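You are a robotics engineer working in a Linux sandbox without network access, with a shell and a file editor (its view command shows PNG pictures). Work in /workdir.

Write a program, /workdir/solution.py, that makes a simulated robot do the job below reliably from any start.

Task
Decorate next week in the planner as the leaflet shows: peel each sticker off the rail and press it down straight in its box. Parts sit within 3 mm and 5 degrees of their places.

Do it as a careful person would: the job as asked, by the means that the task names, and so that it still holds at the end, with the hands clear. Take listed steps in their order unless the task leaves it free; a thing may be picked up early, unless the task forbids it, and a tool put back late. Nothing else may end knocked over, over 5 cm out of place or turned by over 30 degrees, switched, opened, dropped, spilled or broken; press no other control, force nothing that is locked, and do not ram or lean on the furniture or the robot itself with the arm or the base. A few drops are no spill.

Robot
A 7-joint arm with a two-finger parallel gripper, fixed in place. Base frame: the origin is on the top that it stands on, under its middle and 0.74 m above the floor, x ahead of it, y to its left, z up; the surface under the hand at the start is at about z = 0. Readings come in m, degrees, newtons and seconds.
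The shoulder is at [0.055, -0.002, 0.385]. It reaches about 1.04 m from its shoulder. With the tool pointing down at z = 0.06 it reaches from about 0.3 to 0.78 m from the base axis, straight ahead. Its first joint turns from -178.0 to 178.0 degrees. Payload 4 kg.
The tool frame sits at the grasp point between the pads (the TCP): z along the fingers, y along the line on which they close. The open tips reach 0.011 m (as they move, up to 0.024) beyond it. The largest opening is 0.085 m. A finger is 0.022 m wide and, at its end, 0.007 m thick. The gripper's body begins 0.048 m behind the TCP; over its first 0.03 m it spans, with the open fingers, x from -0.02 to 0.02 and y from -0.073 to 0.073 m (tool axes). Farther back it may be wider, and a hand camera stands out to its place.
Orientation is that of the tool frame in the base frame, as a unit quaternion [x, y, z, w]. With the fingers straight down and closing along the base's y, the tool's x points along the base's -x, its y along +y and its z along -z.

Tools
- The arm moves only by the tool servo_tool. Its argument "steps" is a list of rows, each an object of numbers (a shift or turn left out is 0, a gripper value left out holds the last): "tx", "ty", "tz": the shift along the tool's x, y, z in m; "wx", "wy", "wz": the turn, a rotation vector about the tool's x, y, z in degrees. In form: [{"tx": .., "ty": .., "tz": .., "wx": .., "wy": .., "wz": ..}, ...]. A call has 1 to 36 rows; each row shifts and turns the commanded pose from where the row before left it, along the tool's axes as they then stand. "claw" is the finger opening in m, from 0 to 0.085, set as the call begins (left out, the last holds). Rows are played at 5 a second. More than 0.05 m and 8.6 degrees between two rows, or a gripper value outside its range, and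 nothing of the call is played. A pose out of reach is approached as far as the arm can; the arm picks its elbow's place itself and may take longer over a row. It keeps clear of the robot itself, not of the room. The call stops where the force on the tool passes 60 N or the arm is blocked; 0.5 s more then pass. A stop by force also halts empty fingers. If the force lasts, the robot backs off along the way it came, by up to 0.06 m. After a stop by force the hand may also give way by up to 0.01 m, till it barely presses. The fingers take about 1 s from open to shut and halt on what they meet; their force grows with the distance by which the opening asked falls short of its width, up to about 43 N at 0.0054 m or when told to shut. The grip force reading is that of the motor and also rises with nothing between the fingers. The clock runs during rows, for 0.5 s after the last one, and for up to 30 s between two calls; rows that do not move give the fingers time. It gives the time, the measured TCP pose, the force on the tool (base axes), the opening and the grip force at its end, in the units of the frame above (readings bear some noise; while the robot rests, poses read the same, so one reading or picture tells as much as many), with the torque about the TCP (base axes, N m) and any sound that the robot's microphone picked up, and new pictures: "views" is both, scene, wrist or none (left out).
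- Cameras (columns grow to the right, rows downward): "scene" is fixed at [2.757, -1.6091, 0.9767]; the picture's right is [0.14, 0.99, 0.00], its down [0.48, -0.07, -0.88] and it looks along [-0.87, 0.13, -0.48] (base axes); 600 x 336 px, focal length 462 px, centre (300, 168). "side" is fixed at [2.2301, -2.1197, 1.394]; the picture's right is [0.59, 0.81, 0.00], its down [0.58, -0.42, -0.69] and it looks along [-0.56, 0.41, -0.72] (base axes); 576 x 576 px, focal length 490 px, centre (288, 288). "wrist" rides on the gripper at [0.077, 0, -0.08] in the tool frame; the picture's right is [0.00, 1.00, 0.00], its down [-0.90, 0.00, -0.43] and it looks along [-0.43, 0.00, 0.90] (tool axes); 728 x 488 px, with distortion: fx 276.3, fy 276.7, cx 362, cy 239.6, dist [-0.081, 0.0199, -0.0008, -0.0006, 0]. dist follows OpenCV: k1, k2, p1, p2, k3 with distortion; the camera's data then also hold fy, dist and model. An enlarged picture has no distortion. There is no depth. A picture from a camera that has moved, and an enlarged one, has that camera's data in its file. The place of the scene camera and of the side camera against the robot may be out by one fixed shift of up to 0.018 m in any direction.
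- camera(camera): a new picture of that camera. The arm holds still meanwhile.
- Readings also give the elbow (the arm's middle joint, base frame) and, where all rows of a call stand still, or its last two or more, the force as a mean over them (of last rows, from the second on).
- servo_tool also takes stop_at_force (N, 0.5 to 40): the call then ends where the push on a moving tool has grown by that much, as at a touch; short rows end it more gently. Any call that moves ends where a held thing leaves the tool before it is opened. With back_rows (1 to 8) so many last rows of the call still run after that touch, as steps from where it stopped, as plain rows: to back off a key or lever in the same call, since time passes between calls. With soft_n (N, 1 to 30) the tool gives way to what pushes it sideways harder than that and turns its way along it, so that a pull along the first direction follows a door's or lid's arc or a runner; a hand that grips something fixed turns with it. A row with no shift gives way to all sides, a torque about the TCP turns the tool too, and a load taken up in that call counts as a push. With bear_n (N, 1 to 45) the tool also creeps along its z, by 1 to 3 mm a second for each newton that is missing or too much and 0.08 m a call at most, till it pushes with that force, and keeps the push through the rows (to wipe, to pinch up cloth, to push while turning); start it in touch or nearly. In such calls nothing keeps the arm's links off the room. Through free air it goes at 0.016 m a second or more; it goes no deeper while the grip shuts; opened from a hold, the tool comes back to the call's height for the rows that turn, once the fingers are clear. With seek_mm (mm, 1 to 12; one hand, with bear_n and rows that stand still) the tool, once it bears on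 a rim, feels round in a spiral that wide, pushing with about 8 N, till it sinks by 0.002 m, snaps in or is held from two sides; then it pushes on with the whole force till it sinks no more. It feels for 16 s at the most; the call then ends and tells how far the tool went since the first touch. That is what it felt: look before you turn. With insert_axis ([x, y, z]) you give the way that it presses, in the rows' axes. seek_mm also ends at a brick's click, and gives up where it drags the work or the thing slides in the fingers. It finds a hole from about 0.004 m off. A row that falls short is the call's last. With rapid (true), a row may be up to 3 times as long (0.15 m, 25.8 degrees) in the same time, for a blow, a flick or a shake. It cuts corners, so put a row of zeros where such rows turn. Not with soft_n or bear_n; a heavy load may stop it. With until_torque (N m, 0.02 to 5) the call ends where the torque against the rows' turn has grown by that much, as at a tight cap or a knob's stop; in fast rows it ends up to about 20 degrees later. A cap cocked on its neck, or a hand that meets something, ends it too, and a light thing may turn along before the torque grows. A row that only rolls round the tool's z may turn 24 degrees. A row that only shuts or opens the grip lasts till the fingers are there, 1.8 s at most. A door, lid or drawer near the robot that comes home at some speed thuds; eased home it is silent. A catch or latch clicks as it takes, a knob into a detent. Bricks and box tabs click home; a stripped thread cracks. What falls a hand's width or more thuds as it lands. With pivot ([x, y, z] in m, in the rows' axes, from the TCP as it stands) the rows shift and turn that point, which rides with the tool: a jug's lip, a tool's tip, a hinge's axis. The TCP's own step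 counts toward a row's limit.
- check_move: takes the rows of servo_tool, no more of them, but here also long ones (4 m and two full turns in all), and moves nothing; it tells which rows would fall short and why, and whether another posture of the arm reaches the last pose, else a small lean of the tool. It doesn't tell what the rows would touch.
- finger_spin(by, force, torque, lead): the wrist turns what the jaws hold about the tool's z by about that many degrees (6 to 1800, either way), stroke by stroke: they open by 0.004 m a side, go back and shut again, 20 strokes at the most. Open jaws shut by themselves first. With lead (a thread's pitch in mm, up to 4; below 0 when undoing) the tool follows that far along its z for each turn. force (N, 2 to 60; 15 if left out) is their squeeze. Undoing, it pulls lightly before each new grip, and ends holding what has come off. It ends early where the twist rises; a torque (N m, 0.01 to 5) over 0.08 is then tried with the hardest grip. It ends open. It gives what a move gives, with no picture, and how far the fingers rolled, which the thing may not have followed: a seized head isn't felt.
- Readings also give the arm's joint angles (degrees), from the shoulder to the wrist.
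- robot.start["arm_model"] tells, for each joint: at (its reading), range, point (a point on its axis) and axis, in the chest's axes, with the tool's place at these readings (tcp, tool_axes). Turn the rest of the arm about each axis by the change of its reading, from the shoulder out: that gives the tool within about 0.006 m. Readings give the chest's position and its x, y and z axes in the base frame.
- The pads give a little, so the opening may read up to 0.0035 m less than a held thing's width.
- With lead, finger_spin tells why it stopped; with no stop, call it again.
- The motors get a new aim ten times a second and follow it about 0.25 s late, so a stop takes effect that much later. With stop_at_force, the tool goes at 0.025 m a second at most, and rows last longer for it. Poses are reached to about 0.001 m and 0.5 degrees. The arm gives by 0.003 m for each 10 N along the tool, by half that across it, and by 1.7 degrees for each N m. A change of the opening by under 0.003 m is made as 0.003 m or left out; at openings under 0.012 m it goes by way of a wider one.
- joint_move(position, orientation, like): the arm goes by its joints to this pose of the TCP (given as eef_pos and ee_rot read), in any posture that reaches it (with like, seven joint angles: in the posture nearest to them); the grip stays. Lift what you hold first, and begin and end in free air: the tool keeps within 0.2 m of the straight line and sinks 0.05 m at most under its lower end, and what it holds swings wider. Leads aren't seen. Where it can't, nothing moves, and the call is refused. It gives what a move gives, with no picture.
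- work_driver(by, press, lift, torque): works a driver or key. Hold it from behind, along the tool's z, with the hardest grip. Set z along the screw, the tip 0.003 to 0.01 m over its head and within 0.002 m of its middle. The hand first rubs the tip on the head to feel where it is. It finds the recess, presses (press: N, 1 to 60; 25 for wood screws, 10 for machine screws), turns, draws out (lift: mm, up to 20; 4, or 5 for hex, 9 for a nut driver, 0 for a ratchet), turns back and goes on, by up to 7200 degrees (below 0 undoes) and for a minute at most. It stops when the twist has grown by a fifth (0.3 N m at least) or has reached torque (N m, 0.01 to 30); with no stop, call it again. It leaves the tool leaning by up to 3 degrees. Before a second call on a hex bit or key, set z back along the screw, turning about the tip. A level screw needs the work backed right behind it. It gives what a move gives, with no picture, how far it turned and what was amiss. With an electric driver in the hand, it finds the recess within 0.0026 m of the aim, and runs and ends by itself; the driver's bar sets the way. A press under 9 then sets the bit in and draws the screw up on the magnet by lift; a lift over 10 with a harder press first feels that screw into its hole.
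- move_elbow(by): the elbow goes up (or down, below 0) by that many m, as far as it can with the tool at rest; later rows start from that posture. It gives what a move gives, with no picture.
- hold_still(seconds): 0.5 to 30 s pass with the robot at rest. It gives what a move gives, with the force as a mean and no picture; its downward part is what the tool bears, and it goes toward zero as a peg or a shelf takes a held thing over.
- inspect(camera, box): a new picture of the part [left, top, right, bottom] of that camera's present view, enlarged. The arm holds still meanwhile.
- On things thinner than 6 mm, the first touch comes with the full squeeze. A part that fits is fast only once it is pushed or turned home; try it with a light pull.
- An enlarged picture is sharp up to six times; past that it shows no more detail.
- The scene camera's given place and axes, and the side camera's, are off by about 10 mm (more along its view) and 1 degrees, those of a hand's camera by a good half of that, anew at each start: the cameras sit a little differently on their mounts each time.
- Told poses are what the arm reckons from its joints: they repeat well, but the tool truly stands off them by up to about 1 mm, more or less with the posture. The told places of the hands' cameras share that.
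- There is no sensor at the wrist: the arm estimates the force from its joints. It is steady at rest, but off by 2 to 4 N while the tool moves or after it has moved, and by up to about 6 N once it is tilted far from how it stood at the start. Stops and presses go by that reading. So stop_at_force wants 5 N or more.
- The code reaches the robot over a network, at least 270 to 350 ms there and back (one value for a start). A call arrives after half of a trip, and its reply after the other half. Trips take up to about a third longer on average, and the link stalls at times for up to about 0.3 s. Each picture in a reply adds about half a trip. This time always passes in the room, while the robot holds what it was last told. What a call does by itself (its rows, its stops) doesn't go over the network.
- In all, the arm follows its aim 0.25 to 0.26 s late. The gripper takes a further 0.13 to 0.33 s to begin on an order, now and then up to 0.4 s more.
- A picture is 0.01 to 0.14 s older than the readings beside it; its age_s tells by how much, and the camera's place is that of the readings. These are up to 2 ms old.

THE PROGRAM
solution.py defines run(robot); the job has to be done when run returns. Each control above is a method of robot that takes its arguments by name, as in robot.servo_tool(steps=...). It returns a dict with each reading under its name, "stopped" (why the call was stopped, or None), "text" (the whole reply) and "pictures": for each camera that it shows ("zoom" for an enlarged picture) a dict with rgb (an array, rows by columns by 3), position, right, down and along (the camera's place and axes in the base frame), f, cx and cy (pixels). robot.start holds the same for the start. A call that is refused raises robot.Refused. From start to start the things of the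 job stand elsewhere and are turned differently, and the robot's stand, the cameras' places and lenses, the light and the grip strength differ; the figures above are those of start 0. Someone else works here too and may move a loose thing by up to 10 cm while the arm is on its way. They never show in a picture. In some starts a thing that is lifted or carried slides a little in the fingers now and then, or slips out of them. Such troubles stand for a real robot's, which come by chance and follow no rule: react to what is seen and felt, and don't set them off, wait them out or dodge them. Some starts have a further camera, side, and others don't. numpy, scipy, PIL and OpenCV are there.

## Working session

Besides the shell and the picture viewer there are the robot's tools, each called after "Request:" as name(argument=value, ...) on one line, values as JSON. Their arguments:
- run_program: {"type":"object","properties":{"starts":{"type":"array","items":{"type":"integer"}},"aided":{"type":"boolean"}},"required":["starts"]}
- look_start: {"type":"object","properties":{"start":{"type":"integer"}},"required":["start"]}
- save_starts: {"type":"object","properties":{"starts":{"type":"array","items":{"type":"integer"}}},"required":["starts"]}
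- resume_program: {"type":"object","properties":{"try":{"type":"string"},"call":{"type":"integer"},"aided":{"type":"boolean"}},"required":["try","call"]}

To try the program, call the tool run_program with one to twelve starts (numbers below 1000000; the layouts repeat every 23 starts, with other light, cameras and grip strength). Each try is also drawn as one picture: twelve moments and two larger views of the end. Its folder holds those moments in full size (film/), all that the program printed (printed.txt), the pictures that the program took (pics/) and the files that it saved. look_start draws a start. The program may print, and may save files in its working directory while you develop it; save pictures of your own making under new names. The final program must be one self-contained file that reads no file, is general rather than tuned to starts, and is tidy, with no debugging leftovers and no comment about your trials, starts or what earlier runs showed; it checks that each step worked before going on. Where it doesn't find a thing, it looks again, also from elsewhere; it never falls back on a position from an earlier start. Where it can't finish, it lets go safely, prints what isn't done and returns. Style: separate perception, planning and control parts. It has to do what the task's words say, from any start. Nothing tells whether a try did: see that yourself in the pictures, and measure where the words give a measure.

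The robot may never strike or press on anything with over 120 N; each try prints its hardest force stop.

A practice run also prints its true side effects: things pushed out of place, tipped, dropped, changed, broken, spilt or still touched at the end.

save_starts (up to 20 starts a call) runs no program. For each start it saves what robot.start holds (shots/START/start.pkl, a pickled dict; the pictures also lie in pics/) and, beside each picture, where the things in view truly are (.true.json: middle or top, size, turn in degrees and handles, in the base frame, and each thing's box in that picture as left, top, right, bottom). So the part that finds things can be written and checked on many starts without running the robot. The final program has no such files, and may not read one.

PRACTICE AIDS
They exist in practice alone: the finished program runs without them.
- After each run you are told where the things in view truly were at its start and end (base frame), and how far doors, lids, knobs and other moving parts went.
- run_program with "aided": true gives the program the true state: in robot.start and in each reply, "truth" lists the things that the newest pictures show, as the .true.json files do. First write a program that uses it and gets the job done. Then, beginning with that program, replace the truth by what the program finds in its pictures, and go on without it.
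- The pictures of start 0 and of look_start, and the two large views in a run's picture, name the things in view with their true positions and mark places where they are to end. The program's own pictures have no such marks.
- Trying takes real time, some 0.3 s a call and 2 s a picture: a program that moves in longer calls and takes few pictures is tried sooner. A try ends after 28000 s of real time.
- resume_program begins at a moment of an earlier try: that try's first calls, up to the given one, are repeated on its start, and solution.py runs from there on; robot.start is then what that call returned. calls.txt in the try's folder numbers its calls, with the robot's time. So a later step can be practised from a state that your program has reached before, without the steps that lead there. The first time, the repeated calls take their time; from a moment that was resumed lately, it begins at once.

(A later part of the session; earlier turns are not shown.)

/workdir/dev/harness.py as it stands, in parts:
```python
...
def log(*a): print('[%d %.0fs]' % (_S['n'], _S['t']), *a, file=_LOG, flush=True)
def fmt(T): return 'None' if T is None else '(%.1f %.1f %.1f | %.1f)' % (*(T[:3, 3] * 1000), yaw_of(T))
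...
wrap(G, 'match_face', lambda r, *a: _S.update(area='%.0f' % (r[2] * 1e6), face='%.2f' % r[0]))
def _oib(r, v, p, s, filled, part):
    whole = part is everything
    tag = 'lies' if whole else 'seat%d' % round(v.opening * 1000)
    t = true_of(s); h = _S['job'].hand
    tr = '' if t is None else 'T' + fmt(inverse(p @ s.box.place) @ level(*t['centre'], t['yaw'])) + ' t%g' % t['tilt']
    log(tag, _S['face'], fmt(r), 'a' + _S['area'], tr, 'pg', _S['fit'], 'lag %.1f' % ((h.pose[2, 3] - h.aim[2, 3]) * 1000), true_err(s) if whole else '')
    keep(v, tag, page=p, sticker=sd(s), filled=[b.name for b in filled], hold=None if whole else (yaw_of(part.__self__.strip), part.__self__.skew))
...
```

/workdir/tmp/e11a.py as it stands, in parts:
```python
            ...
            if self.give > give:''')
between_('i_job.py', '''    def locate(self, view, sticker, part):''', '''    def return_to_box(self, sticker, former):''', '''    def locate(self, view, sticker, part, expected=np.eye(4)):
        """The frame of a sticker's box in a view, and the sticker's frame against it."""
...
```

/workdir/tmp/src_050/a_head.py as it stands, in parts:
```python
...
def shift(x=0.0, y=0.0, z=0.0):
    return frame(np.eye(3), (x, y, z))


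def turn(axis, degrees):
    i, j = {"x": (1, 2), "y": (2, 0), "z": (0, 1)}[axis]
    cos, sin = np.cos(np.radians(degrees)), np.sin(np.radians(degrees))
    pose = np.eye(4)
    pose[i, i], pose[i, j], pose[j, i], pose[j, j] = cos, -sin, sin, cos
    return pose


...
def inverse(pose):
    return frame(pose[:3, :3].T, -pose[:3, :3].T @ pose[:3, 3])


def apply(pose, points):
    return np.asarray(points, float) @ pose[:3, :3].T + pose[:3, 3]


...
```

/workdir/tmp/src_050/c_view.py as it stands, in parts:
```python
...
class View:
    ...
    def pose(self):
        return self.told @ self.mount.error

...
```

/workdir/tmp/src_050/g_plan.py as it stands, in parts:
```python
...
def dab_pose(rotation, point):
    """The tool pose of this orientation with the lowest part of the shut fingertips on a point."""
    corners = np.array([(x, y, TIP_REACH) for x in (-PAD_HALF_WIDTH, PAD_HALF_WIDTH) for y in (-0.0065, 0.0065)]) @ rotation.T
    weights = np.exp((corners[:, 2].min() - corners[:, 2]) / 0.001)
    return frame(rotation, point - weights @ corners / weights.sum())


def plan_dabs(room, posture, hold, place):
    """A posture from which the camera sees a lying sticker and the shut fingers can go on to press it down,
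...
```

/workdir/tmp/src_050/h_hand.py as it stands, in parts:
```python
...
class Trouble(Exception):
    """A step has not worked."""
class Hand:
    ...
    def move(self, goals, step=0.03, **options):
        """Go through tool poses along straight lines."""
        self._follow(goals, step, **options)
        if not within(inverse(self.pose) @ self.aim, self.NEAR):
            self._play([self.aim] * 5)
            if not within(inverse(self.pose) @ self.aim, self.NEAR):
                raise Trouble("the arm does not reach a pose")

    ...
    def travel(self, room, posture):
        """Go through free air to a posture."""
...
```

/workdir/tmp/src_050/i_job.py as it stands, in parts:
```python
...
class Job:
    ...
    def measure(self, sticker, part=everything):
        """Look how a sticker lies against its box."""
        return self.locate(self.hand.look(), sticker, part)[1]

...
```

```bash
cd /workdir; sed -i "s#sub('\([a-z]_\)#sub('src/\1#; s#between_('i_job#between_('src/i_job#" tmp/e11a.py; cp tmp/e11a.py dev/e11a_.py; cd dev && python3 e11a_.py 2>&1 | tail -5; cd ..; diff -rq src tmp/src_050; sed -i 's/^def _oib(r, v, p, s, filled, part):/def _oib(r, v, p, s, filled, part, expected=None):/' dev/harness.py; cat dev/sm.py | head -40; cat dev/fake.py | head -70; cat src/build.sh
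```

```text
Files src/e_find.py and tmp/src_050/e_find.py differ
Files src/g_plan.py and tmp/src_050/g_plan.py differ
Files src/h_hand.py and tmp/src_050/h_hand.py differ
Files src/i_job.py and tmp/src_050/i_job.py differ
"""sm.py run [all]: one line per sticker"""
import sys,glob,re
def nums(s): return [float(x) for x in re.findall(r'-?\d+\.?\d*',s)]
def short(m):
    if m is None or m=='None': return 'None'
    x,y,z,a=nums(m); return '%g,%g,%g'%(x+0,y+0,a+0)
allv=len(sys.argv)>2
for d in sorted(glob.glob('/workdir/runs/%s*'%sys.argv[1]),key=lambda d:int(d.split('start')[1])):
    parts=open(d+'/log.txt').read().split('=====')
    print('##',d.split('/')[-1],'survey calls',parts[0].strip().split('\n')[-1].split()[0],re.findall('TROUBLE.*|Traceback',parts[0]),parts[-1].strip().split('\n')[-1])
    for p in parts[1:]:
        L=p.split('\n'); out=[L[0].split()[0]]; odd=False; fin=None
        for l in L[1:]:
            b=l.split('] ',1)[-1]
            if b.startswith('plan '): out.append(re.sub(r' side (-?1) tilts ',lambda m:'+' if m[1]=='1' else '-',b[5:].split(' [')[0]))
            elif b.startswith('seat'):
                m=re.match(r'seat(\d+) (\S+) (None|\(.*?\)) a(\d+)',b)
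                out.append(('S' if int(m[1])<2 else 'o')+short(m[3])+('a'+m[4] if int(m[4])<300 else '')+('?'+m[2] if float(m[2])<0.8 else ''))
            elif b.startswith('slope'): out.append('s'+b[6:].strip().replace(' ',''))
            elif b.startswith('lies'):
                m=re.match(r'lies (\S+) (None|\(.*?\))',b); t=re.search(r'TRUE (\(.*?\)) tilt (\S+) z \[(.*?)\]',b)
                out.append('L'+short(m[2])); fin=(m[2],t)
            elif b.startswith(('TROUBLE','STOP','Traceback','TEXT')) and 'time cap' not in b: out.append('<'+b.replace('servo_tool stopped in ','').replace('TROUBLE ','')[:28]+'>'); odd=True
            elif b.startswith('track'): out.append('trk'+short(re.match(r'track (None|\(.*?\))',b)[1])) if b.startswith('track None') or max(map(abs,nums(b)[:2]))>4 else None
        if fin and fin[1]: out.append('TRUE'+short(fin[1][1])+(' z'+fin[1][3] if fin[1][2]!='0' else ''))
        big=fin is None or fin[0]=='None' or (lambda v:(v[0]**2+v[1]**2)**.5>1.7 or abs(v[3])>2.5)(nums(fin[0]))
        if allv or odd or big or out[0] in ('purple','orange') or sum(o[0]=='S' for o in out[1:])>1: print('  ',' '.join(out))
"""kinematic dry run of the whole job: python3 fake.py layouts..."""
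exec(open('ld.py').read()); exec(open('truths.py').read()); exec(open('t23.py').read().split("if __name__")[0].split("\n",1)[1])
class Fake:
    class Refused(Exception): pass
    def __init__(s,st):
        s.start=st; s.m=ArmModel(st); s.q=np.array(st['joint angles'],float); s.cmd=s.m.tool; s.gap=0.085; s.held=False; s.t=0; s.job=None; s.mingap=1; s.maxstrain=0
    def rep(s,stopped=None):
        T=s.m.forward(s.q)[0]
        return {'eef_pos':T[:3,3].tolist(),'ee_rot':Rotation.from_matrix(T[:3,:3]).as_quat().tolist(),'joint angles':s.q.tolist(),'finger_gap':max(s.gap,0.0005*s.held),'stopped':stopped}
    def servo_tool(s,steps,claw=None,**k):
        assert 1<=len(steps)<=36
        if claw is not None: s.gap=claw
        for r in steps:
            v=np.array([r.get(k,0) for k in ('tx','ty','tz','wx','wy','wz')]); assert np.linalg.norm(v[:3])<=0.05 and np.linalg.norm(v[3:])<=8.6
            s.cmd=s.cmd@nudge(np.r_[v[:3],np.radians(v[3:])]); q=s.m.solve(s.cmd,s.q); s.t+=0.2
            if q is not None: s.q=q; s.maxstrain=max(s.maxstrain,s.m.strain(q))
        s.t+=0.9
        return s.rep()
    def joint_move(s,position,orientation,like):
        s.t+=1+np.abs(np.array(like)-s.q).max()/40; s.q=np.array(like); s.cmd=s.m.forward(s.q)[0]; return s.rep()
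def dry(n,P=None):
    st,P0,tr=layout(n)
    if P is None: P=P0
    if P is None: return 'no truth'
    R=P@RAIL_FROM_PLANNER; rb=Fake(st); job=Job(rb); out=[]; G=globals()
    S=lambda: [Sticker(BX[b].size,shift(SX[c],0.004 if BX[b].size==TALL else 0.0025),None,BX[b]) for b,c in sorted(NB.items(),key=lambda i:SX[i[1]]) if BX[b] not in job.filled]
    Hand.look=lambda s,*a: 'view'
    Hand.press=lambda s,w,g,*a: s._follow(w+[g],0.005)
    G.update(spot_planner=lambda *a:P, find_rail=lambda *a:R, find_planner=lambda *a:(P,'m'), learn_mount=lambda *a:P, find_leaflet=lambda *a:R,
      read_leaflet=lambda *a:{BX[b]:1 for b in NB}, find_stickers=lambda v,r,k:[] if k else S(), assign_boxes=lambda *a:[], find_on_rail=lambda v,r,s:(r@s.place,None), is_on_rail=lambda *a:True,
      track_planner=lambda *a:P, seen_middle_slope=lambda *a:0, offset_in_box=lambda *a:np.eye(4), guess_planner=lambda *a:(1,P))
    def peel(sticker,tried):
        rb.held=True; out.append(NB[sticker.box.name][:3])
        try: p=Job.peel(job,sticker,tried)
        except Trouble as e: rb.held=False; out[-1]+='!'+str(e)[-14:]; raise
        out[-1]+=' %s%d%s%s'%({0:'',90:'L',-90:'R'}[round(yaw_of(p.hold.strip))],p.hold.skew,'' if p.pick_tilt==35 else 'p%d'%p.pick_tilt,'' if p.lay_tilt in(68,64) else 'l%d'%p.lay_tilt); return p
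    def lay(s,p,b): Job.lay(job,s,p,b); rb.held=False
    job.peel,job.lay=peel,lay
    t0=time.time()
    try: job.decorate()
    except Trouble as e: out.append('STOP '+str(e))
    return '%d/10 t%.0f cpu%.0f st%.1f '%(len(job.results),rb.t,time.time()-t0,rb.maxstrain)+', '.join(out)
if __name__=='__main__':
    _print=print; print=lambda *a:None
    for n in sys.argv[1:]: _print(n,dry(int(n)),flush=True)
#!/bin/bash
# build.sh [dev] [extra.py]
cd /workdir; cat src/[a-y]_*.py > solution.py
if [ "$1" = dev ]; then cat dev/harness.py >> solution.py; [ -n "$2" ] && cat $2 >> solution.py; fi
python3 -m py_compile solution.py && wc -l solution.py
```

```bash
cd /workdir; sed -i 's/s._follow(/s.follow(/' dev/fake.py; sed -i 's/offset_in_box=lambda \*a:np.eye(4)/offset_in_box=lambda *a:np.eye(4)/' dev/fake.py; cat > tmp/exp51.py <<'E'
_S['k'] = 0
def _drag(job, sticker, hold):
    hand, room = job.hand, job.room()
    posture = plan_dabs(room, hand.posture, hold, job.page @ sticker.box.place)
    hand.travel(room, posture)
    lookout, error = hand.aim, job.measure(sticker)
    seed = int(abs(hand.robot.start['eef_pos'][0]) * 10000) + _S['k']; _S['k'] += 1
    v = seed % 4
    series = {0: [('diag', 0, 6, 8), ('diag', 0, 12, 14), ('diag', 0, 18, 18)],
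              1: [('vert', 0, 2.5, 6), ('vert', 0, 6, 8), ('vert', 0, 12, 10)],
              2: [('vert', 1, 6, 8), ('vert', -1, 12, 10), ('vert', 0, 18, 14)],
              3: [('vert', 0, 12, 10), ('wig', 0, 8, 8), ('vert', 0, 18, 14)]}[v]
    for kind, tile, give, far in series:
        box = job.page @ sticker.box.place
        at = dab_pose(lookout[:3, :3], apply(box @ error @ hold.strip, (0, tile * hold.piece + 0.002, 0)))
        d = (box @ hold.strip)[:3, :3] @ (0, -1, 0)
        hand.move([shift(z=0.02) @ at, shift(z=0.004) @ at])
        deep = shift(z=-give / 1000 - 0.0008) @ at; end = shift(*(d * far / 1000)) @ deep
        if kind == 'diag': way = [at, end]
        elif kind == 'vert': way = [deep, end]
        else: way = [deep, end] + [end @ turn('z', a) for a in (4, -4, 4, -4, 0)]
        hand.follow(way + [end], 0.002)
        moved = (hand.pose[:3, 3] - at[:3, 3]) @ d * 1000; F = np.array(hand.reading['wrist_force']); gv = hand.give * 1000
        up = shift(*(d * moved / 1000)) @ at
        hand.move([shift(z=0.002) @ up, shift(z=0.02) @ up, lookout])
        new = job.measure(sticker)
        ds = (inverse(hold.strip) @ inverse(error) @ new @ hold.strip); dp = inverse(box @ hold.strip) @ job.page @ sticker.box.place @ hold.strip
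        log('DRAG', kind, tile, give, far, 'give %.1f F %.0f side %.0f hand %.1f' % (gv, F[2], -F @ d, moved), 'sticker', fmt(ds), 'page', fmt(dp))
        error = new
    if _S['k'] >= 2: raise KeyboardInterrupt
def _mf(job, sticker, hold):
    try: _drag(job, sticker, hold)
    except KeyboardInterrupt: raise Trouble('time cap')
Job.make_fast = _mf
E
src/build.sh dev tmp/exp51.py; cd dev; timeout 200 python3 fake.py 5
```

```text
1821 solution.py
5 10/10 t605 cpu4 st0.7 blu 30, yel 0, gre 0, bla 8, tea 8, red 25, pin 38, bro 50, pur R-14, ora R-8
```

Request:
run_program(starts=[1152,1191,1206,1239,1250,1279,1303,1324])

```text
start 1152: the program ran to its end; ended at 129 s after 58 calls; force stops 0; side effects: none; picture: runs/051_start1152/film.png
truly, at the start (base frame, m): blue dotted sticker middle [-0.006, 0.294, 0.079], turned 45.0 degrees; yellow sunflower sticker middle [0.038, 0.337, 0.079], turned 45.0 degrees; purple garland sticker middle [0.096, 0.394, 0.079], turned 45.0 degrees; green gingham sticker middle [0.152, 0.452, 0.079], turned 45.0 degrees; black night-flower sticker middle [0.196, 0.495, 0.079], turned 45.0 degrees; teal checklist sticker middle [0.239, 0.538, 0.079], turned 45.0 degrees; red pinstripe sticker middle [0.282, 0.582, 0.079], turned 45.0 degrees; orange striped sticker middle [0.34, 0.638, 0.079], turned 45.0 degrees; pink paw-print sticker middle [0.397, 0.696, 0.079], turned 45.0 degrees; brown leopard sticker middle [0.44, 0.74, 0.079], turned 45.0 degrees; open weekly planner middle [0.334, 0.402, 0.024], turned 45.0 degrees; sticker board middle [0.304, 0.431, 0.04], turned 45.0 degrees; layout leaflet middle [0.068, 0.656, 0.133], turned 44.0 degrees
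truly, at the end (base frame, m): blue dotted sticker middle [-0.024, 0.305, 0.079], turned 53.0 degrees; yellow sunflower sticker middle [0.038, 0.337, 0.079], turned 45.0 degrees; purple garland sticker middle [0.096, 0.394, 0.079], turned 45.0 degrees; green gingham sticker middle [0.152, 0.452, 0.079], turned 45.0 degrees; black night-flower sticker middle [0.196, 0.495, 0.079], turned 45.0 degrees; teal checklist sticker middle [0.239, 0.538, 0.079], turned 45.0 degrees; red pinstripe sticker middle [0.282, 0.582, 0.079], turned 45.0 degrees; orange striped sticker middle [0.34, 0.638, 0.079], turned 45.0 degrees; pink paw-print sticker middle [0.397, 0.696, 0.079], turned 45.0 degrees; brown leopard sticker middle [0.44, 0.74, 0.079], turned 45.0 degrees; sticker board middle [0.304, 0.431, 0.04], turned 45.0 degrees; open weekly planner middle [0.334, 0.402, 0.024], turned 45.0 degrees
SAT row 3: the fingers are empty
Stopped: the planner and the rail are not found
Not done: NOTES row 1, MON row 2, TUE row 1, WED row 3, THU row 2, FRI row 1, SAT row 3, SUN row 2, MON-TUE strip, SAT-SUN strip

start 1191: the program ran to its end; ended at 284 s after 143 calls; force stops 0; side effects: none; picture: runs/051_start1191/film.png
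truly, at the start (base frame, m): yellow sunflower sticker middle [0.038, 0.337, 0.079], turned 45.0 degrees; purple garland sticker middle [0.096, 0.394, 0.079], turned 45.0 degrees; green gingham sticker middle [0.152, 0.452, 0.079], turned 45.0 degrees; black night-flower sticker middle [0.196, 0.495, 0.079], turned 45.0 degrees; teal checklist sticker middle [0.239, 0.538, 0.079], turned 45.0 degrees; red pinstripe sticker middle [0.282, 0.581, 0.079], turned 45.0 degrees; orange striped sticker middle [0.34, 0.638, 0.079], turned 45.0 degrees; pink paw-print sticker middle [0.397, 0.696, 0.079], turned 45.0 degrees; brown leopard sticker middle [0.44, 0.74, 0.079], turned 45.0 degrees; open weekly planner middle [0.334, 0.402, 0.024], turned 45.0 degrees; sticker board middle [0.304, 0.431, 0.04], turned 45.0 degrees
truly, at the end (base frame, m): yellow sunflower sticker middle [0.24, 0.319, 0.02], turned 45.0 degrees; purple garland sticker middle [0.096, 0.394, 0.079], turned 45.0 degrees; green gingham sticker middle [0.153, 0.452, 0.079], turned 45.0 degrees; black night-flower sticker middle [0.196, 0.495, 0.079], turned 45.0 degrees; teal checklist sticker middle [0.239, 0.538, 0.079], turned 45.0 degrees; red pinstripe sticker middle [0.282, 0.581, 0.079], turned 45.0 degrees; orange striped sticker middle [0.34, 0.638, 0.079], turned 45.0 degrees; pink paw-print sticker middle [0.397, 0.696, 0.079], turned 45.0 degrees; brown leopard sticker middle [0.44, 0.739, 0.079], turned 45.0 degrees; open weekly planner middle [0.335, 0.401, 0.024], turned 45.0 degrees; sticker board middle [0.304, 0.431, 0.04], turned 45.0 degrees; layout leaflet middle [0.105, 0.652, 0.133], turned 48.0 degrees
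Stopped: time cap
Not done: NOTES row 1, MON row 2, TUE row 1, WED row 3, THU row 2, FRI row 1, SAT row 3, SUN row 2, MON-TUE strip, SAT-SUN strip

start 1206: the program ran to its end; ended at 287 s after 138 calls; force stops 0; side effects: none; picture: runs/051_start1206/film.png
truly, at the start (base frame, m): blue dotted sticker middle [0.204, -0.188, 0.079], turned 0.0 degrees; yellow sunflower sticker middle [0.265, -0.188, 0.079], turned 0.0 degrees; purple garland sticker middle [0.346, -0.19, 0.079], turned 0.0 degrees; green gingham sticker middle [0.427, -0.188, 0.079], turned 0.0 degrees; black night-flower sticker middle [0.488, -0.188, 0.079], turned 0.0 degrees; teal checklist sticker middle [0.549, -0.188, 0.079], turned 0.0 degrees; red pinstripe sticker middle [0.61, -0.188, 0.079], turned 0.0 degrees; orange striped sticker middle [0.692, -0.19, 0.079], turned 0.0 degrees; pink paw-print sticker middle [0.773, -0.188, 0.079], turned 0.0 degrees; brown leopard sticker middle [0.834, -0.188, 0.079], turned 0.0 degrees; sticker board middle [0.52, -0.31, 0.04], turned 0.0 degrees; open weekly planner middle [0.52, -0.352, 0.024], turned 0.0 degrees; layout leaflet middle [0.43, 0.08, 0.133], turned 14.0 degrees
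truly, at the end (base frame, m): blue dotted sticker middle [0.645, -0.398, 0.02], turned 0.0 degrees; yellow sunflower sticker middle [0.394, -0.331, 0.02], turned 3.0 degrees; purple garland sticker middle [0.346, -0.19, 0.079], turned 0.0 degrees; green gingham sticker middle [0.428, -0.189, 0.079], turned 0.0 degrees; black night-flower sticker middle [0.489, -0.189, 0.079], turned 0.0 degrees; teal checklist sticker middle [0.55, -0.189, 0.079], turned 0.0 degrees; red pinstripe sticker middle [0.611, -0.189, 0.079], turned 0.0 degrees; orange striped sticker middle [0.692, -0.19, 0.079], turned 0.0 degrees; pink paw-print sticker middle [0.773, -0.189, 0.079], turned 0.0 degrees; brown leopard sticker middle [0.834, -0.189, 0.079], turned 0.0 degrees; open weekly planner middle [0.52, -0.353, 0.024], turned 0.0 degrees; sticker board middle [0.52, -0.31, 0.04], turned 0.0 degrees
MON row 2: it has left the fingers
Stopped: time cap
Not done: NOTES row 1, MON row 2, TUE row 1, WED row 3, THU row 2, FRI row 1, SAT row 3, SUN row 2, MON-TUE strip, SAT-SUN strip

start 1239: the program ran to its end; ended at 237 s after 115 calls; force stops 0; side effects: none; picture: runs/051_start1239/film.png
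truly, at the start (base frame, m): blue dotted sticker middle [0.204, -0.188, 0.079], turned 0.0 degrees; yellow sunflower sticker middle [0.265, -0.188, 0.079], turned 0.0 degrees; purple garland sticker middle [0.346, -0.19, 0.079], turned 0.0 degrees; green gingham sticker middle [0.427, -0.188, 0.079], turned 0.0 degrees; black night-flower sticker middle [0.488, -0.188, 0.079], turned 0.0 degrees; teal checklist sticker middle [0.549, -0.188, 0.079], turned 0.0 degrees; red pinstripe sticker middle [0.61, -0.188, 0.079], turned 0.0 degrees; orange striped sticker middle [0.692, -0.19, 0.079], turned 0.0 degrees; pink paw-print sticker middle [0.773, -0.188, 0.079], turned 0.0 degrees; brown leopard sticker middle [0.834, -0.188, 0.079], turned 0.0 degrees; open weekly planner middle [0.52, -0.352, 0.024], turned 0.0 degrees; sticker board middle [0.52, -0.31, 0.04], turned 0.0 degrees
truly, at the end (base frame, m): blue dotted sticker middle [0.644, -0.397, 0.02], turned 1.0 degrees; yellow sunflower sticker middle [0.396, -0.342, 0.02], turned 0.0 degrees; purple garland sticker middle [0.346, -0.19, 0.079], turned 0.0 degrees; green gingham sticker middle [0.428, -0.189, 0.079], turned 0.0 degrees; black night-flower sticker middle [0.489, -0.189, 0.079], turned 0.0 degrees; teal checklist sticker middle [0.55, -0.189, 0.079], turned 0.0 degrees; red pinstripe sticker middle [0.611, -0.189, 0.079], turned 0.0 degrees; orange striped sticker middle [0.692, -0.19, 0.079], turned 0.0 degrees; pink paw-print sticker middle [0.773, -0.189, 0.079], turned 0.0 degrees; brown leopard sticker middle [0.834, -0.189, 0.079], turned 0.0 degrees; open weekly planner middle [0.52, -0.353, 0.024], turned 0.0 degrees; sticker board middle [0.52, -0.31, 0.04], turned 0.0 degrees
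Stopped: time cap
Not done: NOTES row 1, MON row 2, TUE row 1, WED row 3, THU row 2, FRI row 1, SAT row 3, SUN row 2, MON-TUE strip, SAT-SUN strip

start 1250: the program ran to its end; ended at 255 s after 122 calls; force stops 0; side effects: none; picture: runs/051_start1250/film.png
truly, at the start (base frame, m): blue dotted sticker middle [0.846, 0.238, 0.079], turned -180.0 degrees; yellow sunflower sticker middle [0.785, 0.238, 0.079], turned -180.0 degrees; purple garland sticker middle [0.704, 0.239, 0.079], turned -180.0 degrees; green gingham sticker middle [0.623, 0.238, 0.079], turned -180.0 degrees; black night-flower sticker middle [0.562, 0.238, 0.079], turned -180.0 degrees; teal checklist sticker middle [0.501, 0.238, 0.079], turned -180.0 degrees; red pinstripe sticker middle [0.44, 0.238, 0.079], turned -180.0 degrees; orange striped sticker middle [0.358, 0.239, 0.079], turned -180.0 degrees; pink paw-print sticker middle [0.277, 0.238, 0.079], turned -180.0 degrees; brown leopard sticker middle [0.216, 0.238, 0.079], turned -180.0 degrees; layout leaflet middle [0.581, 0.055, 0.133], turned -175.0 degrees; sticker board middle [0.53, 0.36, 0.04], turned -180.0 degrees
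truly, at the end (base frame, m): blue dotted sticker middle [0.407, 0.447, 0.02], turned 180.0 degrees; yellow sunflower sticker middle [0.656, 0.393, 0.02], turned -180.0 degrees; purple garland sticker middle [0.704, 0.24, 0.079], turned 180.0 degrees; green gingham sticker middle [0.623, 0.238, 0.079], turned 180.0 degrees; black night-flower sticker middle [0.562, 0.238, 0.079], turned 180.0 degrees; teal checklist sticker middle [0.501, 0.238, 0.079], turned 180.0 degrees; red pinstripe sticker middle [0.44, 0.238, 0.079], turned 180.0 degrees; orange striped sticker middle [0.358, 0.24, 0.079], turned 180.0 degrees; pink paw-print sticker middle [0.277, 0.238, 0.079], turned 180.0 degrees; brown leopard sticker middle [0.216, 0.238, 0.079], turned 180.0 degrees; open weekly planner middle [0.53, 0.403, 0.024], turned 180.0 degrees; sticker board middle [0.53, 0.36, 0.04], turned 180.0 degrees; layout leaflet middle [0.581, 0.055, 0.133], turned -175.0 degrees
Stopped: time cap
Not done: NOTES row 1, MON row 2, TUE row 1, WED row 3, THU row 2, FRI row 1, SAT row 3, SUN row 2, MON-TUE strip, SAT-SUN strip

start 1279: the program ran to its end; ended at 290 s after 152 calls; force stops 0; side effects: none; picture: runs/051_start1279/film.png
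truly, at the start (base frame, m): blue dotted sticker middle [0.767, -0.43, 0.079], turned 135.0 degrees; yellow sunflower sticker middle [0.723, -0.387, 0.079], turned 135.0 degrees; purple garland sticker middle [0.667, -0.328, 0.079], turned 135.0 degrees; green gingham sticker middle [0.609, -0.272, 0.079], turned 135.0 degrees; black night-flower sticker middle [0.565, -0.229, 0.079], turned 135.0 degrees; teal checklist sticker middle [0.522, -0.186, 0.079], turned 135.0 degrees; red pinstripe sticker middle [0.479, -0.142, 0.079], turned 135.0 degrees; orange striped sticker middle [0.423, -0.084, 0.079], turned 135.0 degrees; pink paw-print sticker middle [0.364, -0.027, 0.079], turned 135.0 degrees; brown leopard sticker middle [0.321, 0.016, 0.079], turned 135.0 degrees; layout leaflet middle [0.418, -0.451, 0.133], turned 147.0 degrees; sticker board middle [0.629, -0.12, 0.04], turned 135.0 degrees
truly, at the end (base frame, m): blue dotted sticker middle [0.604, 0.029, 0.02], turned 135.0 degrees; yellow sunflower sticker middle [0.743, -0.182, 0.02], turned 135.0 degrees; purple garland sticker middle [0.667, -0.328, 0.079], turned 135.0 degrees; green gingham sticker middle [0.609, -0.272, 0.079], turned 135.0 degrees; black night-flower sticker middle [0.566, -0.229, 0.079], turned 135.0 degrees; teal checklist sticker middle [0.523, -0.185, 0.079], turned 135.0 degrees; red pinstripe sticker middle [0.48, -0.142, 0.079], turned 135.0 degrees; orange striped sticker middle [0.423, -0.084, 0.079], turned 135.0 degrees; pink paw-print sticker middle [0.365, -0.027, 0.079], turned 135.0 degrees; brown leopard sticker middle [0.322, 0.016, 0.079], turned 135.0 degrees; open weekly planner middle [0.661, -0.089, 0.024], turned 135.0 degrees; sticker board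 middle [0.63, -0.12, 0.04], turned 135.0 degrees; layout leaflet middle [0.418, -0.451, 0.133], turned 147.0 degrees
Stopped: time cap
Not done: NOTES row 1, MON row 2, TUE row 1, WED row 3, THU row 2, FRI row 1, SAT row 3, SUN row 2, MON-TUE strip, SAT-SUN strip

start 1303: the program ran to its end; ended at 263 s after 131 calls; force stops 0; side effects: none; picture: runs/051_start1303/film.png
truly, at the start (base frame, m): blue dotted sticker middle [0.846, 0.238, 0.079], turned -180.0 degrees; yellow sunflower sticker middle [0.785, 0.238, 0.079], turned -180.0 degrees; purple garland sticker middle [0.704, 0.239, 0.079], turned -180.0 degrees; green gingham sticker middle [0.623, 0.238, 0.079], turned -180.0 degrees; black night-flower sticker middle [0.562, 0.238, 0.079], turned -180.0 degrees; teal checklist sticker middle [0.501, 0.238, 0.079], turned -180.0 degrees; red pinstripe sticker middle [0.44, 0.238, 0.079], turned -180.0 degrees; orange striped sticker middle [0.358, 0.239, 0.079], turned -180.0 degrees; pink paw-print sticker middle [0.277, 0.238, 0.079], turned -180.0 degrees; brown leopard sticker middle [0.216, 0.238, 0.079], turned -180.0 degrees; sticker board middle [0.53, 0.36, 0.04], turned -180.0 degrees; open weekly planner middle [0.53, 0.402, 0.024], turned -180.0 degrees
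truly, at the end (base frame, m): blue dotted sticker middle [0.407, 0.447, 0.02], turned 180.0 degrees; yellow sunflower sticker middle [0.655, 0.393, 0.02], turned 180.0 degrees; purple garland sticker middle [0.704, 0.24, 0.079], turned 180.0 degrees; green gingham sticker middle [0.623, 0.238, 0.079], turned 180.0 degrees; black night-flower sticker middle [0.562, 0.238, 0.079], turned 180.0 degrees; teal checklist sticker middle [0.501, 0.238, 0.079], turned 180.0 degrees; red pinstripe sticker middle [0.44, 0.238, 0.079], turned 180.0 degrees; orange striped sticker middle [0.358, 0.24, 0.079], turned 180.0 degrees; pink paw-print sticker middle [0.277, 0.238, 0.079], turned 180.0 degrees; brown leopard sticker middle [0.216, 0.238, 0.079], turned 180.0 degrees; open weekly planner middle [0.53, 0.402, 0.024], turned 180.0 degrees; sticker board middle [0.53, 0.36, 0.04], turned 180.0 degrees; layout leaflet middle [0.654, -0.028, 0.133], turned 165.0 degrees
truly, parts that move: mailer front wall turns from 90 (shut) to 0 (open) degrees: 0 at the start, 0 to 0 on the way, 0 at the end
Stopped: time cap
Not done: NOTES row 1, MON row 2, TUE row 1, WED row 3, THU row 2, FRI row 1, SAT row 3, SUN row 2, MON-TUE strip, SAT-SUN strip

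start 1324: the program ran to its end; ended at 261 s after 119 calls; force stops 0; side effects: none; picture: runs/051_start1324/film.png
truly, at the start (base frame, m): blue dotted sticker middle [0.254, -0.188, 0.079], turned 0.0 degrees; yellow sunflower sticker middle [0.315, -0.188, 0.079], turned 0.0 degrees; purple garland sticker middle [0.396, -0.19, 0.079], turned 0.0 degrees; green gingham sticker middle [0.477, -0.188, 0.079], turned 0.0 degrees; black night-flower sticker middle [0.538, -0.188, 0.079], turned 0.0 degrees; teal checklist sticker middle [0.599, -0.188, 0.079], turned 0.0 degrees; red pinstripe sticker middle [0.66, -0.188, 0.079], turned 0.0 degrees; orange striped sticker middle [0.742, -0.19, 0.079], turned 0.0 degrees; pink paw-print sticker middle [0.823, -0.188, 0.079], turned 0.0 degrees; brown leopard sticker middle [0.884, -0.189, 0.079], turned 0.0 degrees; layout leaflet middle [0.489, 0.054, 0.133], turned 4.0 degrees
truly, at the end (base frame, m): blue dotted sticker middle [0.695, -0.398, 0.02], turned 0.0 degrees; yellow sunflower sticker middle [0.445, -0.344, 0.02], turned 0.0 degrees; purple garland sticker middle [0.396, -0.19, 0.079], turned 0.0 degrees; green gingham sticker middle [0.478, -0.189, 0.079], turned 0.0 degrees; black night-flower sticker middle [0.539, -0.189, 0.079], turned 0.0 degrees; teal checklist sticker middle [0.6, -0.189, 0.079], turned 0.0 degrees; red pinstripe sticker middle [0.661, -0.189, 0.079], turned 0.0 degrees; orange striped sticker middle [0.742, -0.19, 0.079], turned 0.0 degrees; pink paw-print sticker middle [0.823, -0.189, 0.079], turned 0.0 degrees; brown leopard sticker middle [0.884, -0.189, 0.079], turned 0.0 degrees; open weekly planner middle [0.57, -0.353, 0.024],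 turned 0.0 degrees; sticker board middle [0.57, -0.31, 0.04], turned 0.0 degrees; layout leaflet middle [0.489, 0.054, 0.133], turned 4.0 degrees
Stopped: time cap
Not done: NOTES row 1, MON row 2, TUE row 1, WED row 3, THU row 2, FRI row 1, SAT row 3, SUN row 2, MON-TUE strip, SAT-SUN strip
```

```bash
cd /workdir; grep -h DRAG runs/051*/log.txt | cut -d' ' -f4- | sort | cut -c1-150; python3 dev/sm.py 051 all | cut -c1-220; tail -32 runs/051_start1152/log.txt | cut -c1-200
```

```text
diag 0 12 14 give 12.2 F 29 side 16 hand 6.0 sticker (0.2 -0.0 0.0 | 0.4) page (0.2 -0.3 0.0 | 0.0)
diag 0 12 14 give 12.5 F 18 side 10 hand 9.6 sticker (0.0 0.0 0.0 | -0.0) page (-0.2 -0.0 0.0 | 0.0)
diag 0 12 14 give 12.5 F 18 side 9 hand 4.8 sticker (0.0 0.0 0.0 | -0.0) page (0.1 -0.1 0.0 | -0.0)
diag 0 18 18 give 18.0 F 41 side 22 hand 7.7 sticker (-0.2 0.0 0.0 | -0.4) page (0.2 -0.4 0.0 | 0.0)
diag 0 18 18 give 18.3 F 28 side 11 hand 6.4 sticker (0.0 0.0 0.0 | -0.0) page (0.1 -0.2 0.0 | -0.0)
diag 0 18 18 give 18.5 F 23 side 13 hand 12.6 sticker (-0.2 -0.0 0.0 | -0.0) page (-0.3 -0.0 0.0 | 0.0)
diag 0 6 8 give 6.5 F 11 side 5 hand 4.2 sticker (0.0 0.0 0.0 | -0.0) page (0.1 -0.4 0.0 | -0.0)
diag 0 6 8 give 6.5 F 15 side 8 hand 4.7 sticker (0.0 0.0 0.0 | -0.0) page (-0.0 0.1 0.0 | 0.0)
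diag 0 6 8 give 6.7 F 10 side 5 hand 5.9 sticker (0.0 0.0 0.0 | -0.0) page (0.0 -0.1 0.0 | 0.0)
vert -1 12 10 give 12.0 F 24 side 14 hand 4.5 sticker (0.2 0.0 0.0 | -0.0) page (-0.1 -0.3 0.0 | -0.0)
vert -1 12 10 give 12.3 F 29 side 15 hand 2.0 sticker (0.0 0.0 0.0 | 0.0) page (0.1 -0.2 0.0 | 0.0)
vert -1 12 10 give 12.6 F 26 side 15 hand 4.4 sticker (0.0 0.0 0.0 | -0.0) page (-0.0 0.0 0.0 | -0.0)
vert -1 12 10 give 12.8 F 22 side 13 hand 6.9 sticker (0.0 0.0 0.0 | -0.0) page (-0.1 -0.1 0.0 | -0.0)
vert 0 12 10 give 11.4 F 12 side 8 hand 7.0 sticker (0.0 0.0 0.0 | 0.0) page (-0.3 -0.2 0.0 | -0.0)
vert 0 12 10 give 11.8 F 17 side 10 hand 5.8 sticker (0.0 0.0 0.0 | 0.0) page (-0.2 0.2 0.0 | 0.0)
vert 0 12 10 give 12.3 F 18 side 10 hand 6.2 sticker (0.0 0.0 0.0 | 0.0) page (0.0 0.1 0.0 | 0.0)
vert 0 12 10 give 12.4 F 16 side 8 hand 5.6 sticker (0.0 0.0 0.0 | -0.0) page (-0.2 0.0 0.0 | 0.0)
vert 0 12 10 give 12.4 F 28 side 10 hand 0.6 sticker (0.0 0.0 0.0 | -0.0) page (0.1 -0.1 0.0 | 0.0)
vert 0 12 10 give 12.6 F 18 side 10 hand 6.3 sticker (0.0 0.0 0.0 | -0.0) page (0.0 -0.0 0.0 | -0.0)
vert 0 12 10 give 12.7 F 25 side 13 hand 6.6 sticker (0.0 0.0 0.0 | -0.0) page (-0.1 -0.3 0.0 | -0.0)
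vert 0 18 14 give 17.8 F 28 side 13 hand 8.3 sticker (0.0 0.0 0.0 | 0.0) page (0.1 -0.2 0.0 | -0.0)
vert 0 18 14 give 18.0 F 35 side 18 hand 5.6 sticker (0.0 0.0 0.0 | -0.0) page (0.4 -0.4 0.0 | 0.1)
vert 0 18 14 give 18.1 F 47 side 23 hand 1.5 sticker (-0.2 0.0 0.0 | -0.8) page (0.2 -0.4 0.0 | 0.0)
vert 0 18 14 give 18.4 F 27 side 13 hand 6.0 sticker (0.0 0.0 0.0 | -0.0) page (-0.1 -0.0 0.0 | -0.0)
vert 0 18 14 give 18.5 F 36 side 19 hand 9.6 sticker (0.0 0.0 0.0 | -0.0) page (-0.2 -0.5 0.0 | -0.1)
vert 0 18 14 give 18.6 F 35 side 19 hand 8.3 sticker (-0.0 0.0 0.0 | -0.0) page (-0.2 -0.4 0.0 | -0.0)
vert 0 18 14 give 18.6 F 38 side 21 hand 5.8 sticker (0.0 0.0 0.0 | -0.0) page (-0.2 -0.5 0.0 | -0.0)
vert 0 18 14 give 18.7 F 24 side 12 hand 9.5 sticker (0.0 0.0 0.0 | -0.0) page (0.0 -0.0 0.0 | 0.0)
vert 0 2.5 6 give 1.9 F 3 side 3 hand 5.2 sticker (0.0 0.0 0.0 | 0.0) page (0.0 -0.0 0.0 | -0.0)
vert 0 2.5 6 give 2.8 F 3 side 2 hand 4.8 sticker (0.0 0.0 0.0 | 0.0) page (0.2 -0.1 0.0 | 0.0)
vert 0 2.5 6 give 3.1 F 7 side 4 hand 3.9 sticker (0.0 0.0 0.0 | -0.0) page (-0.2 -0.0 0.0 | 0.0)
vert 0 6 8 give 5.7 F 5 side 4 hand 6.3 sticker (-0.0 0.0 0.0 | -0.4) page (0.1 -0.1 0.0 | -0.0)
vert 0 6 8 give 6.2 F 9 side 5 hand 4.7 sticker (0.0 0.0 0.0 | 0.0) page (0.0 -0.1 0.0 | -0.0)
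vert 0 6 8 give 6.4 F 18 side 9 hand 2.7 sticker (0.0 0.0 0.0 | -0.0) page (0.0 -0.0 0.0 | 0.0)
vert 1 6 8 give 6.0 F 12 side 7 hand 4.5 sticker (-0.2 -0.0 0.0 | -0.0) page (-0.0 -0.0 0.0 | 0.0)
vert 1 6 8 give 6.5 F 16 side 9 hand 2.7 sticker (0.0 0.0 0.0 | 0.0) page (-0.1 -0.2 0.0 | 0.0)
vert 1 6 8 give 6.5 F 16 side 9 hand 3.7 sticker (0.0 0.0 0.0 | -0.0) page (-0.3 -0.3 0.0 | -0.0)
vert 1 6 8 give 6.6 F 14 side 10 hand 5.4 sticker (0.0 0.0 0.0 | -0.0) page (-0.3 -0.2 0.0 | -0.0)
wig 0 8 8 give 7.8 F 10 side 5 hand 7.0 sticker (0.0 0.0 0.0 | 0.0) page (0.2 -0.2 0.0 | -0.0)
wig 0 8 8 give 8.5 F 11 side 4 hand 6.1 sticker (0.0 0.0 0.0 | -0.0) page (0.0 -0.3 0.0 | 0.0)
wig 0 8 8 give 8.6 F 11 side 4 hand 7.7 sticker (0.0 0.0 0.0 | -0.0) page (-0.5 -0.0 0.0 | 0.0)
wig 0 8 8 give 8.7 F 15 side 3 hand 9.5 sticker (0.0 0.0 0.0 | -0.0) page (-0.0 -0.2 0.0 | -0.0)
## 051_start1152 survey calls [25 [] [58 128s] end real 177
   blue 0/-18-55/68 <the fingers are empty> <the planner and the rail are>
## 051_start1191 survey calls [25 [] [143 284s] end real 779
   blue 0/-18-55/68 S1.2,0.5,-0.4 o1.2,0.2,-0.4 o1.2,0.5,-0.4 s18 o1.2,0.5,-0.4 L1,0.2,-0.4 L1,0.2,-0.4 L1,0.2,-0.4 L1,0.2,-0.4
   yellow 0/-25-35/68 S1.5,0.5,-0.4 S0.5,0.2,0.4 o0.3,0,-0.4 o0.2,0.2,-0.4 s4AJAR S0.5,0,0.4 o0.2,0,-0.4 o0.5,0.3,-0.4 s11AJAR S0.3,-2.7,0.8 S-0.3,-1,0.4 o-0.7,-1,-0.8 o-0.5,-1,-0.4 o-0.5,-1,-0.4 L-1,-1,-0.8 L-1,-1,-0.8 
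## 051_start1206 survey calls [32 [] [138 286s] end real 706
   blue 0/30+35/68 S-0.8,-2,0 S0.2,-0.2,0.4 o0.5,-1.3,0.4 o0.7,-1.5,1.2a256 s0 o0.5,-1.5,0.8 L0.5,-1.5,0.4 L0.5,-1.5,0.4 L0.5,-1.5,0.4 L0.5,-1.5,0.4
   yellow 0/0+35/68 S-0.7,-1.5,0.4 S0,-0.7,0.4 o0.2,-0.5,0.4 o0.2,-0.2,0.4 s3AJAR S-0.7,-0.5,0.4 o-1,-0.5,-0.4 o-1.7,2.8,-0.4 <STOP row 5: the held thing l> S-2.6,11.7,1.6 <it has left the fingers> L-2,11.5,2.8 L-2,11.5,
## 051_start1239 survey calls [32 [] [115 237s] end real 499
   blue 0/30+35/68 S-0.5,-0.3,-0.4 o-0.5,-0.2,0 o-0.5,0.2,0.4a221 s18 o-0.2,0.2,0.8 L-0.2,0,0.4 L-0.2,0,0.4 L-0.2,0,0.4 L-0.2,0,0.4
   yellow 0/0+35/68 S-0.3,0.7,0.4 o-0.3,0.5,0.4 o-0.3,0.7,0.4 s25 o-0.3,0.5,0.4 L0,0.7,0.4 L0,0.7,0.4 L0,0.7,0.4 L-0.2,0.7,-0.4
## 051_start1250 survey calls [24 [] [122 255s] end real 538
   blue 0/-60-35/68 S-1,-2,-0.4a269 S-0.2,-1,0.4a260 o-0.5,-0.5,0 o-0.5,-0.5,0a39?-1.00 s1 o-0.5,-0.5,0a126 L-0.5,-0.7,-0.4 L-0.5,-0.7,-0.4 L-0.5,-0.7,-0.4 L-0.5,-0.7,-0.4
   yellow 0/-50-35/68 S-1.2,-0.5,0.4 o-1.5,-0.2,0.4 o-1.8,0,0a131 s-2 o-1.5,-0.3,0.4a227 L-1.5,-0.5,-0.4 L-1.5,-0.5,-0.4 L-1.5,-0.5,-0.4 L-1.7,-0.5,-0.4
## 051_start1279 survey calls [26 [] [152 290s] end real 751
   blue 0/-55-35/68 S-0.5,-0.2,-0.4 o-0.8,-0.2,0 o-0.8,-0.2,0a188 s-1 o-0.8,-0.2,0 L-0.7,-0.5,-0.4 L-0.7,-0.5,-0.4 L-0.7,-0.5,-0.4 L-0.7,-0.5,-0.4
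   yellow 0/-45-35/68 S-1.2,0,0.4 o-2,-0.5,0.4 S-0.7,0,-0.4 o-0.2,0,0.4 o-0.2,0,0.4a276 s3AJAR S-0.5,1,-0.4 o-0.5,1,-0.4 o-0.5,1,-0.4 s9AJAR S0.3,-1.7,0.4 o-0.2,-1.2,0.4 o-0.5,-1.2,-0.4 s21 o-0.2,-1.2,0.4 L-0.3,-1.5,-0.4
## 051_start1303 survey calls [24 [] [131 263s] end real 917
   blue 0/-60-35/68 S-0.2,-1.5,0.4a232 S-0.8,-1.7,-0.4a229 S-0.2,-1,0a224 o-0.5,-1,-0.8a259 o-0.5,-1,-0.8a23?-1.00 s-1 o-0.2,-1,0a93 L-0.3,-1,-0.4 L-0.3,-1,-0.4 L-0.3,-1,-0.4 L-0.3,-1,-0.4
   yellow 0/-50-35/68 S-1.3,-1.5,-0.4a277 S-0.2,-0.2,0.8a270 o-0.7,-1,0.4 o-1,-0.8,0a82 s24 o-0.8,-1,0a202 L-1,-1,-0.4 L-1,-1,-0.4 L-1,-1,-0.4 L-1,-1,-0.4
## 051_start1324 survey calls [25 [] [119 261s] end real 788
   blue 0/38+35/68 S-1,-1.5,0 S0.5,-0.8,0.4 o0.5,-1,0.4 o0.2,-1,0a121 s0 o0.5,-1,0.4a239 L0.5,-1,0.4 L0.5,-1,0.4 L0.5,-1,0 L0.5,-1,0
   yellow 0/0-35/68 S0.5,-1.7,0.4 S-1.3,-0.7,-0.4 o-1,-0.7,-0.4 o-0.7,-0.8,0.4 s-2 o-1,-0.7,-0.4 L-1,-0.7,-0.4 L-1.3,-0.7,-0.4 L-1,-0.7,-0.4 L-1,-0.7,-0.4
[21 42s] leaflet (-9.0 178.5 46.3 | -1.0) 0.74
[21 42s] read 10
[23 49s] rail -92.3/2.5/0.3 -31.5/2.7/-0.0 -315.8/2.3/0.3 -173.6/1.3/-0.0 89.2/2.3/-0.3 -255.0/2.0/0.3 29.5/2.5/-0.0
[23 49s] assign ['green', 'black', 'blue', 'purple', 'red', 'yellow', 'teal'] left ['TUE row 1', 'FRI row 1', 'MON-TUE strip']
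[25 54s] rail 253.3/3.3/-0.0 171.8/1.7/-0.3 314.0/3.7/-0.9
[25 54s] assign ['green', 'black', 'blue', 'purple', 'red', 'yellow', 'teal', 'pink', 'orange', 'brown'] left []
[25 54s] ===== blue real 80
[25 54s] plan 0/-18 side -1 tilts 55/68 [ 55.  39.   1. 141. 110. -39.  66.]
[32 72s] on rail (0.8 1.0 0.0 | -0.3)
[35 79s] still True 0.97 1445
[37 82s] still True 0.96 989
[40 91s] TROUBLE the fingers are empty
[45 102s] guess 0.90 (330.4 402.6 20.0 | 42.0)
[45 102s]  planner (334.5 400.9 21.2 | 45.0) 130
[45 102s] spot (334.5 400.9 21.2 | 45.0) true None
[45 102s] rail at None 0.45
[47 105s] rail at None 0.51
[49 109s] guess 0.90 (332.2 408.3 20.0 | 48.0)
[49 109s]  planner (334.4 401.1 20.8 | 45.0) 107
[49 109s] spot (334.4 401.1 20.8 | 45.0) true None
[49 109s] rail at None -1.00
[51 113s] rail at None 0.51
[53 118s] guess 0.91 (327.2 403.5 20.0 | 42.0)
[53 118s]  planner None None
[53 118s] spot None true None
[55 121s] guess 0.91 (328.2 400.4 20.0 | 42.0)
[55 121s]  planner (334.1 400.7 20.6 | 45.0) 101
[55 121s] spot (334.1 400.7 20.6 | 45.0) true None
[55 121s] rail at None 0.43
[57 126s] rail at None 0.57
[57 126s] TROUBLE the planner and the rail are not found
[58 128s] end real 177
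```

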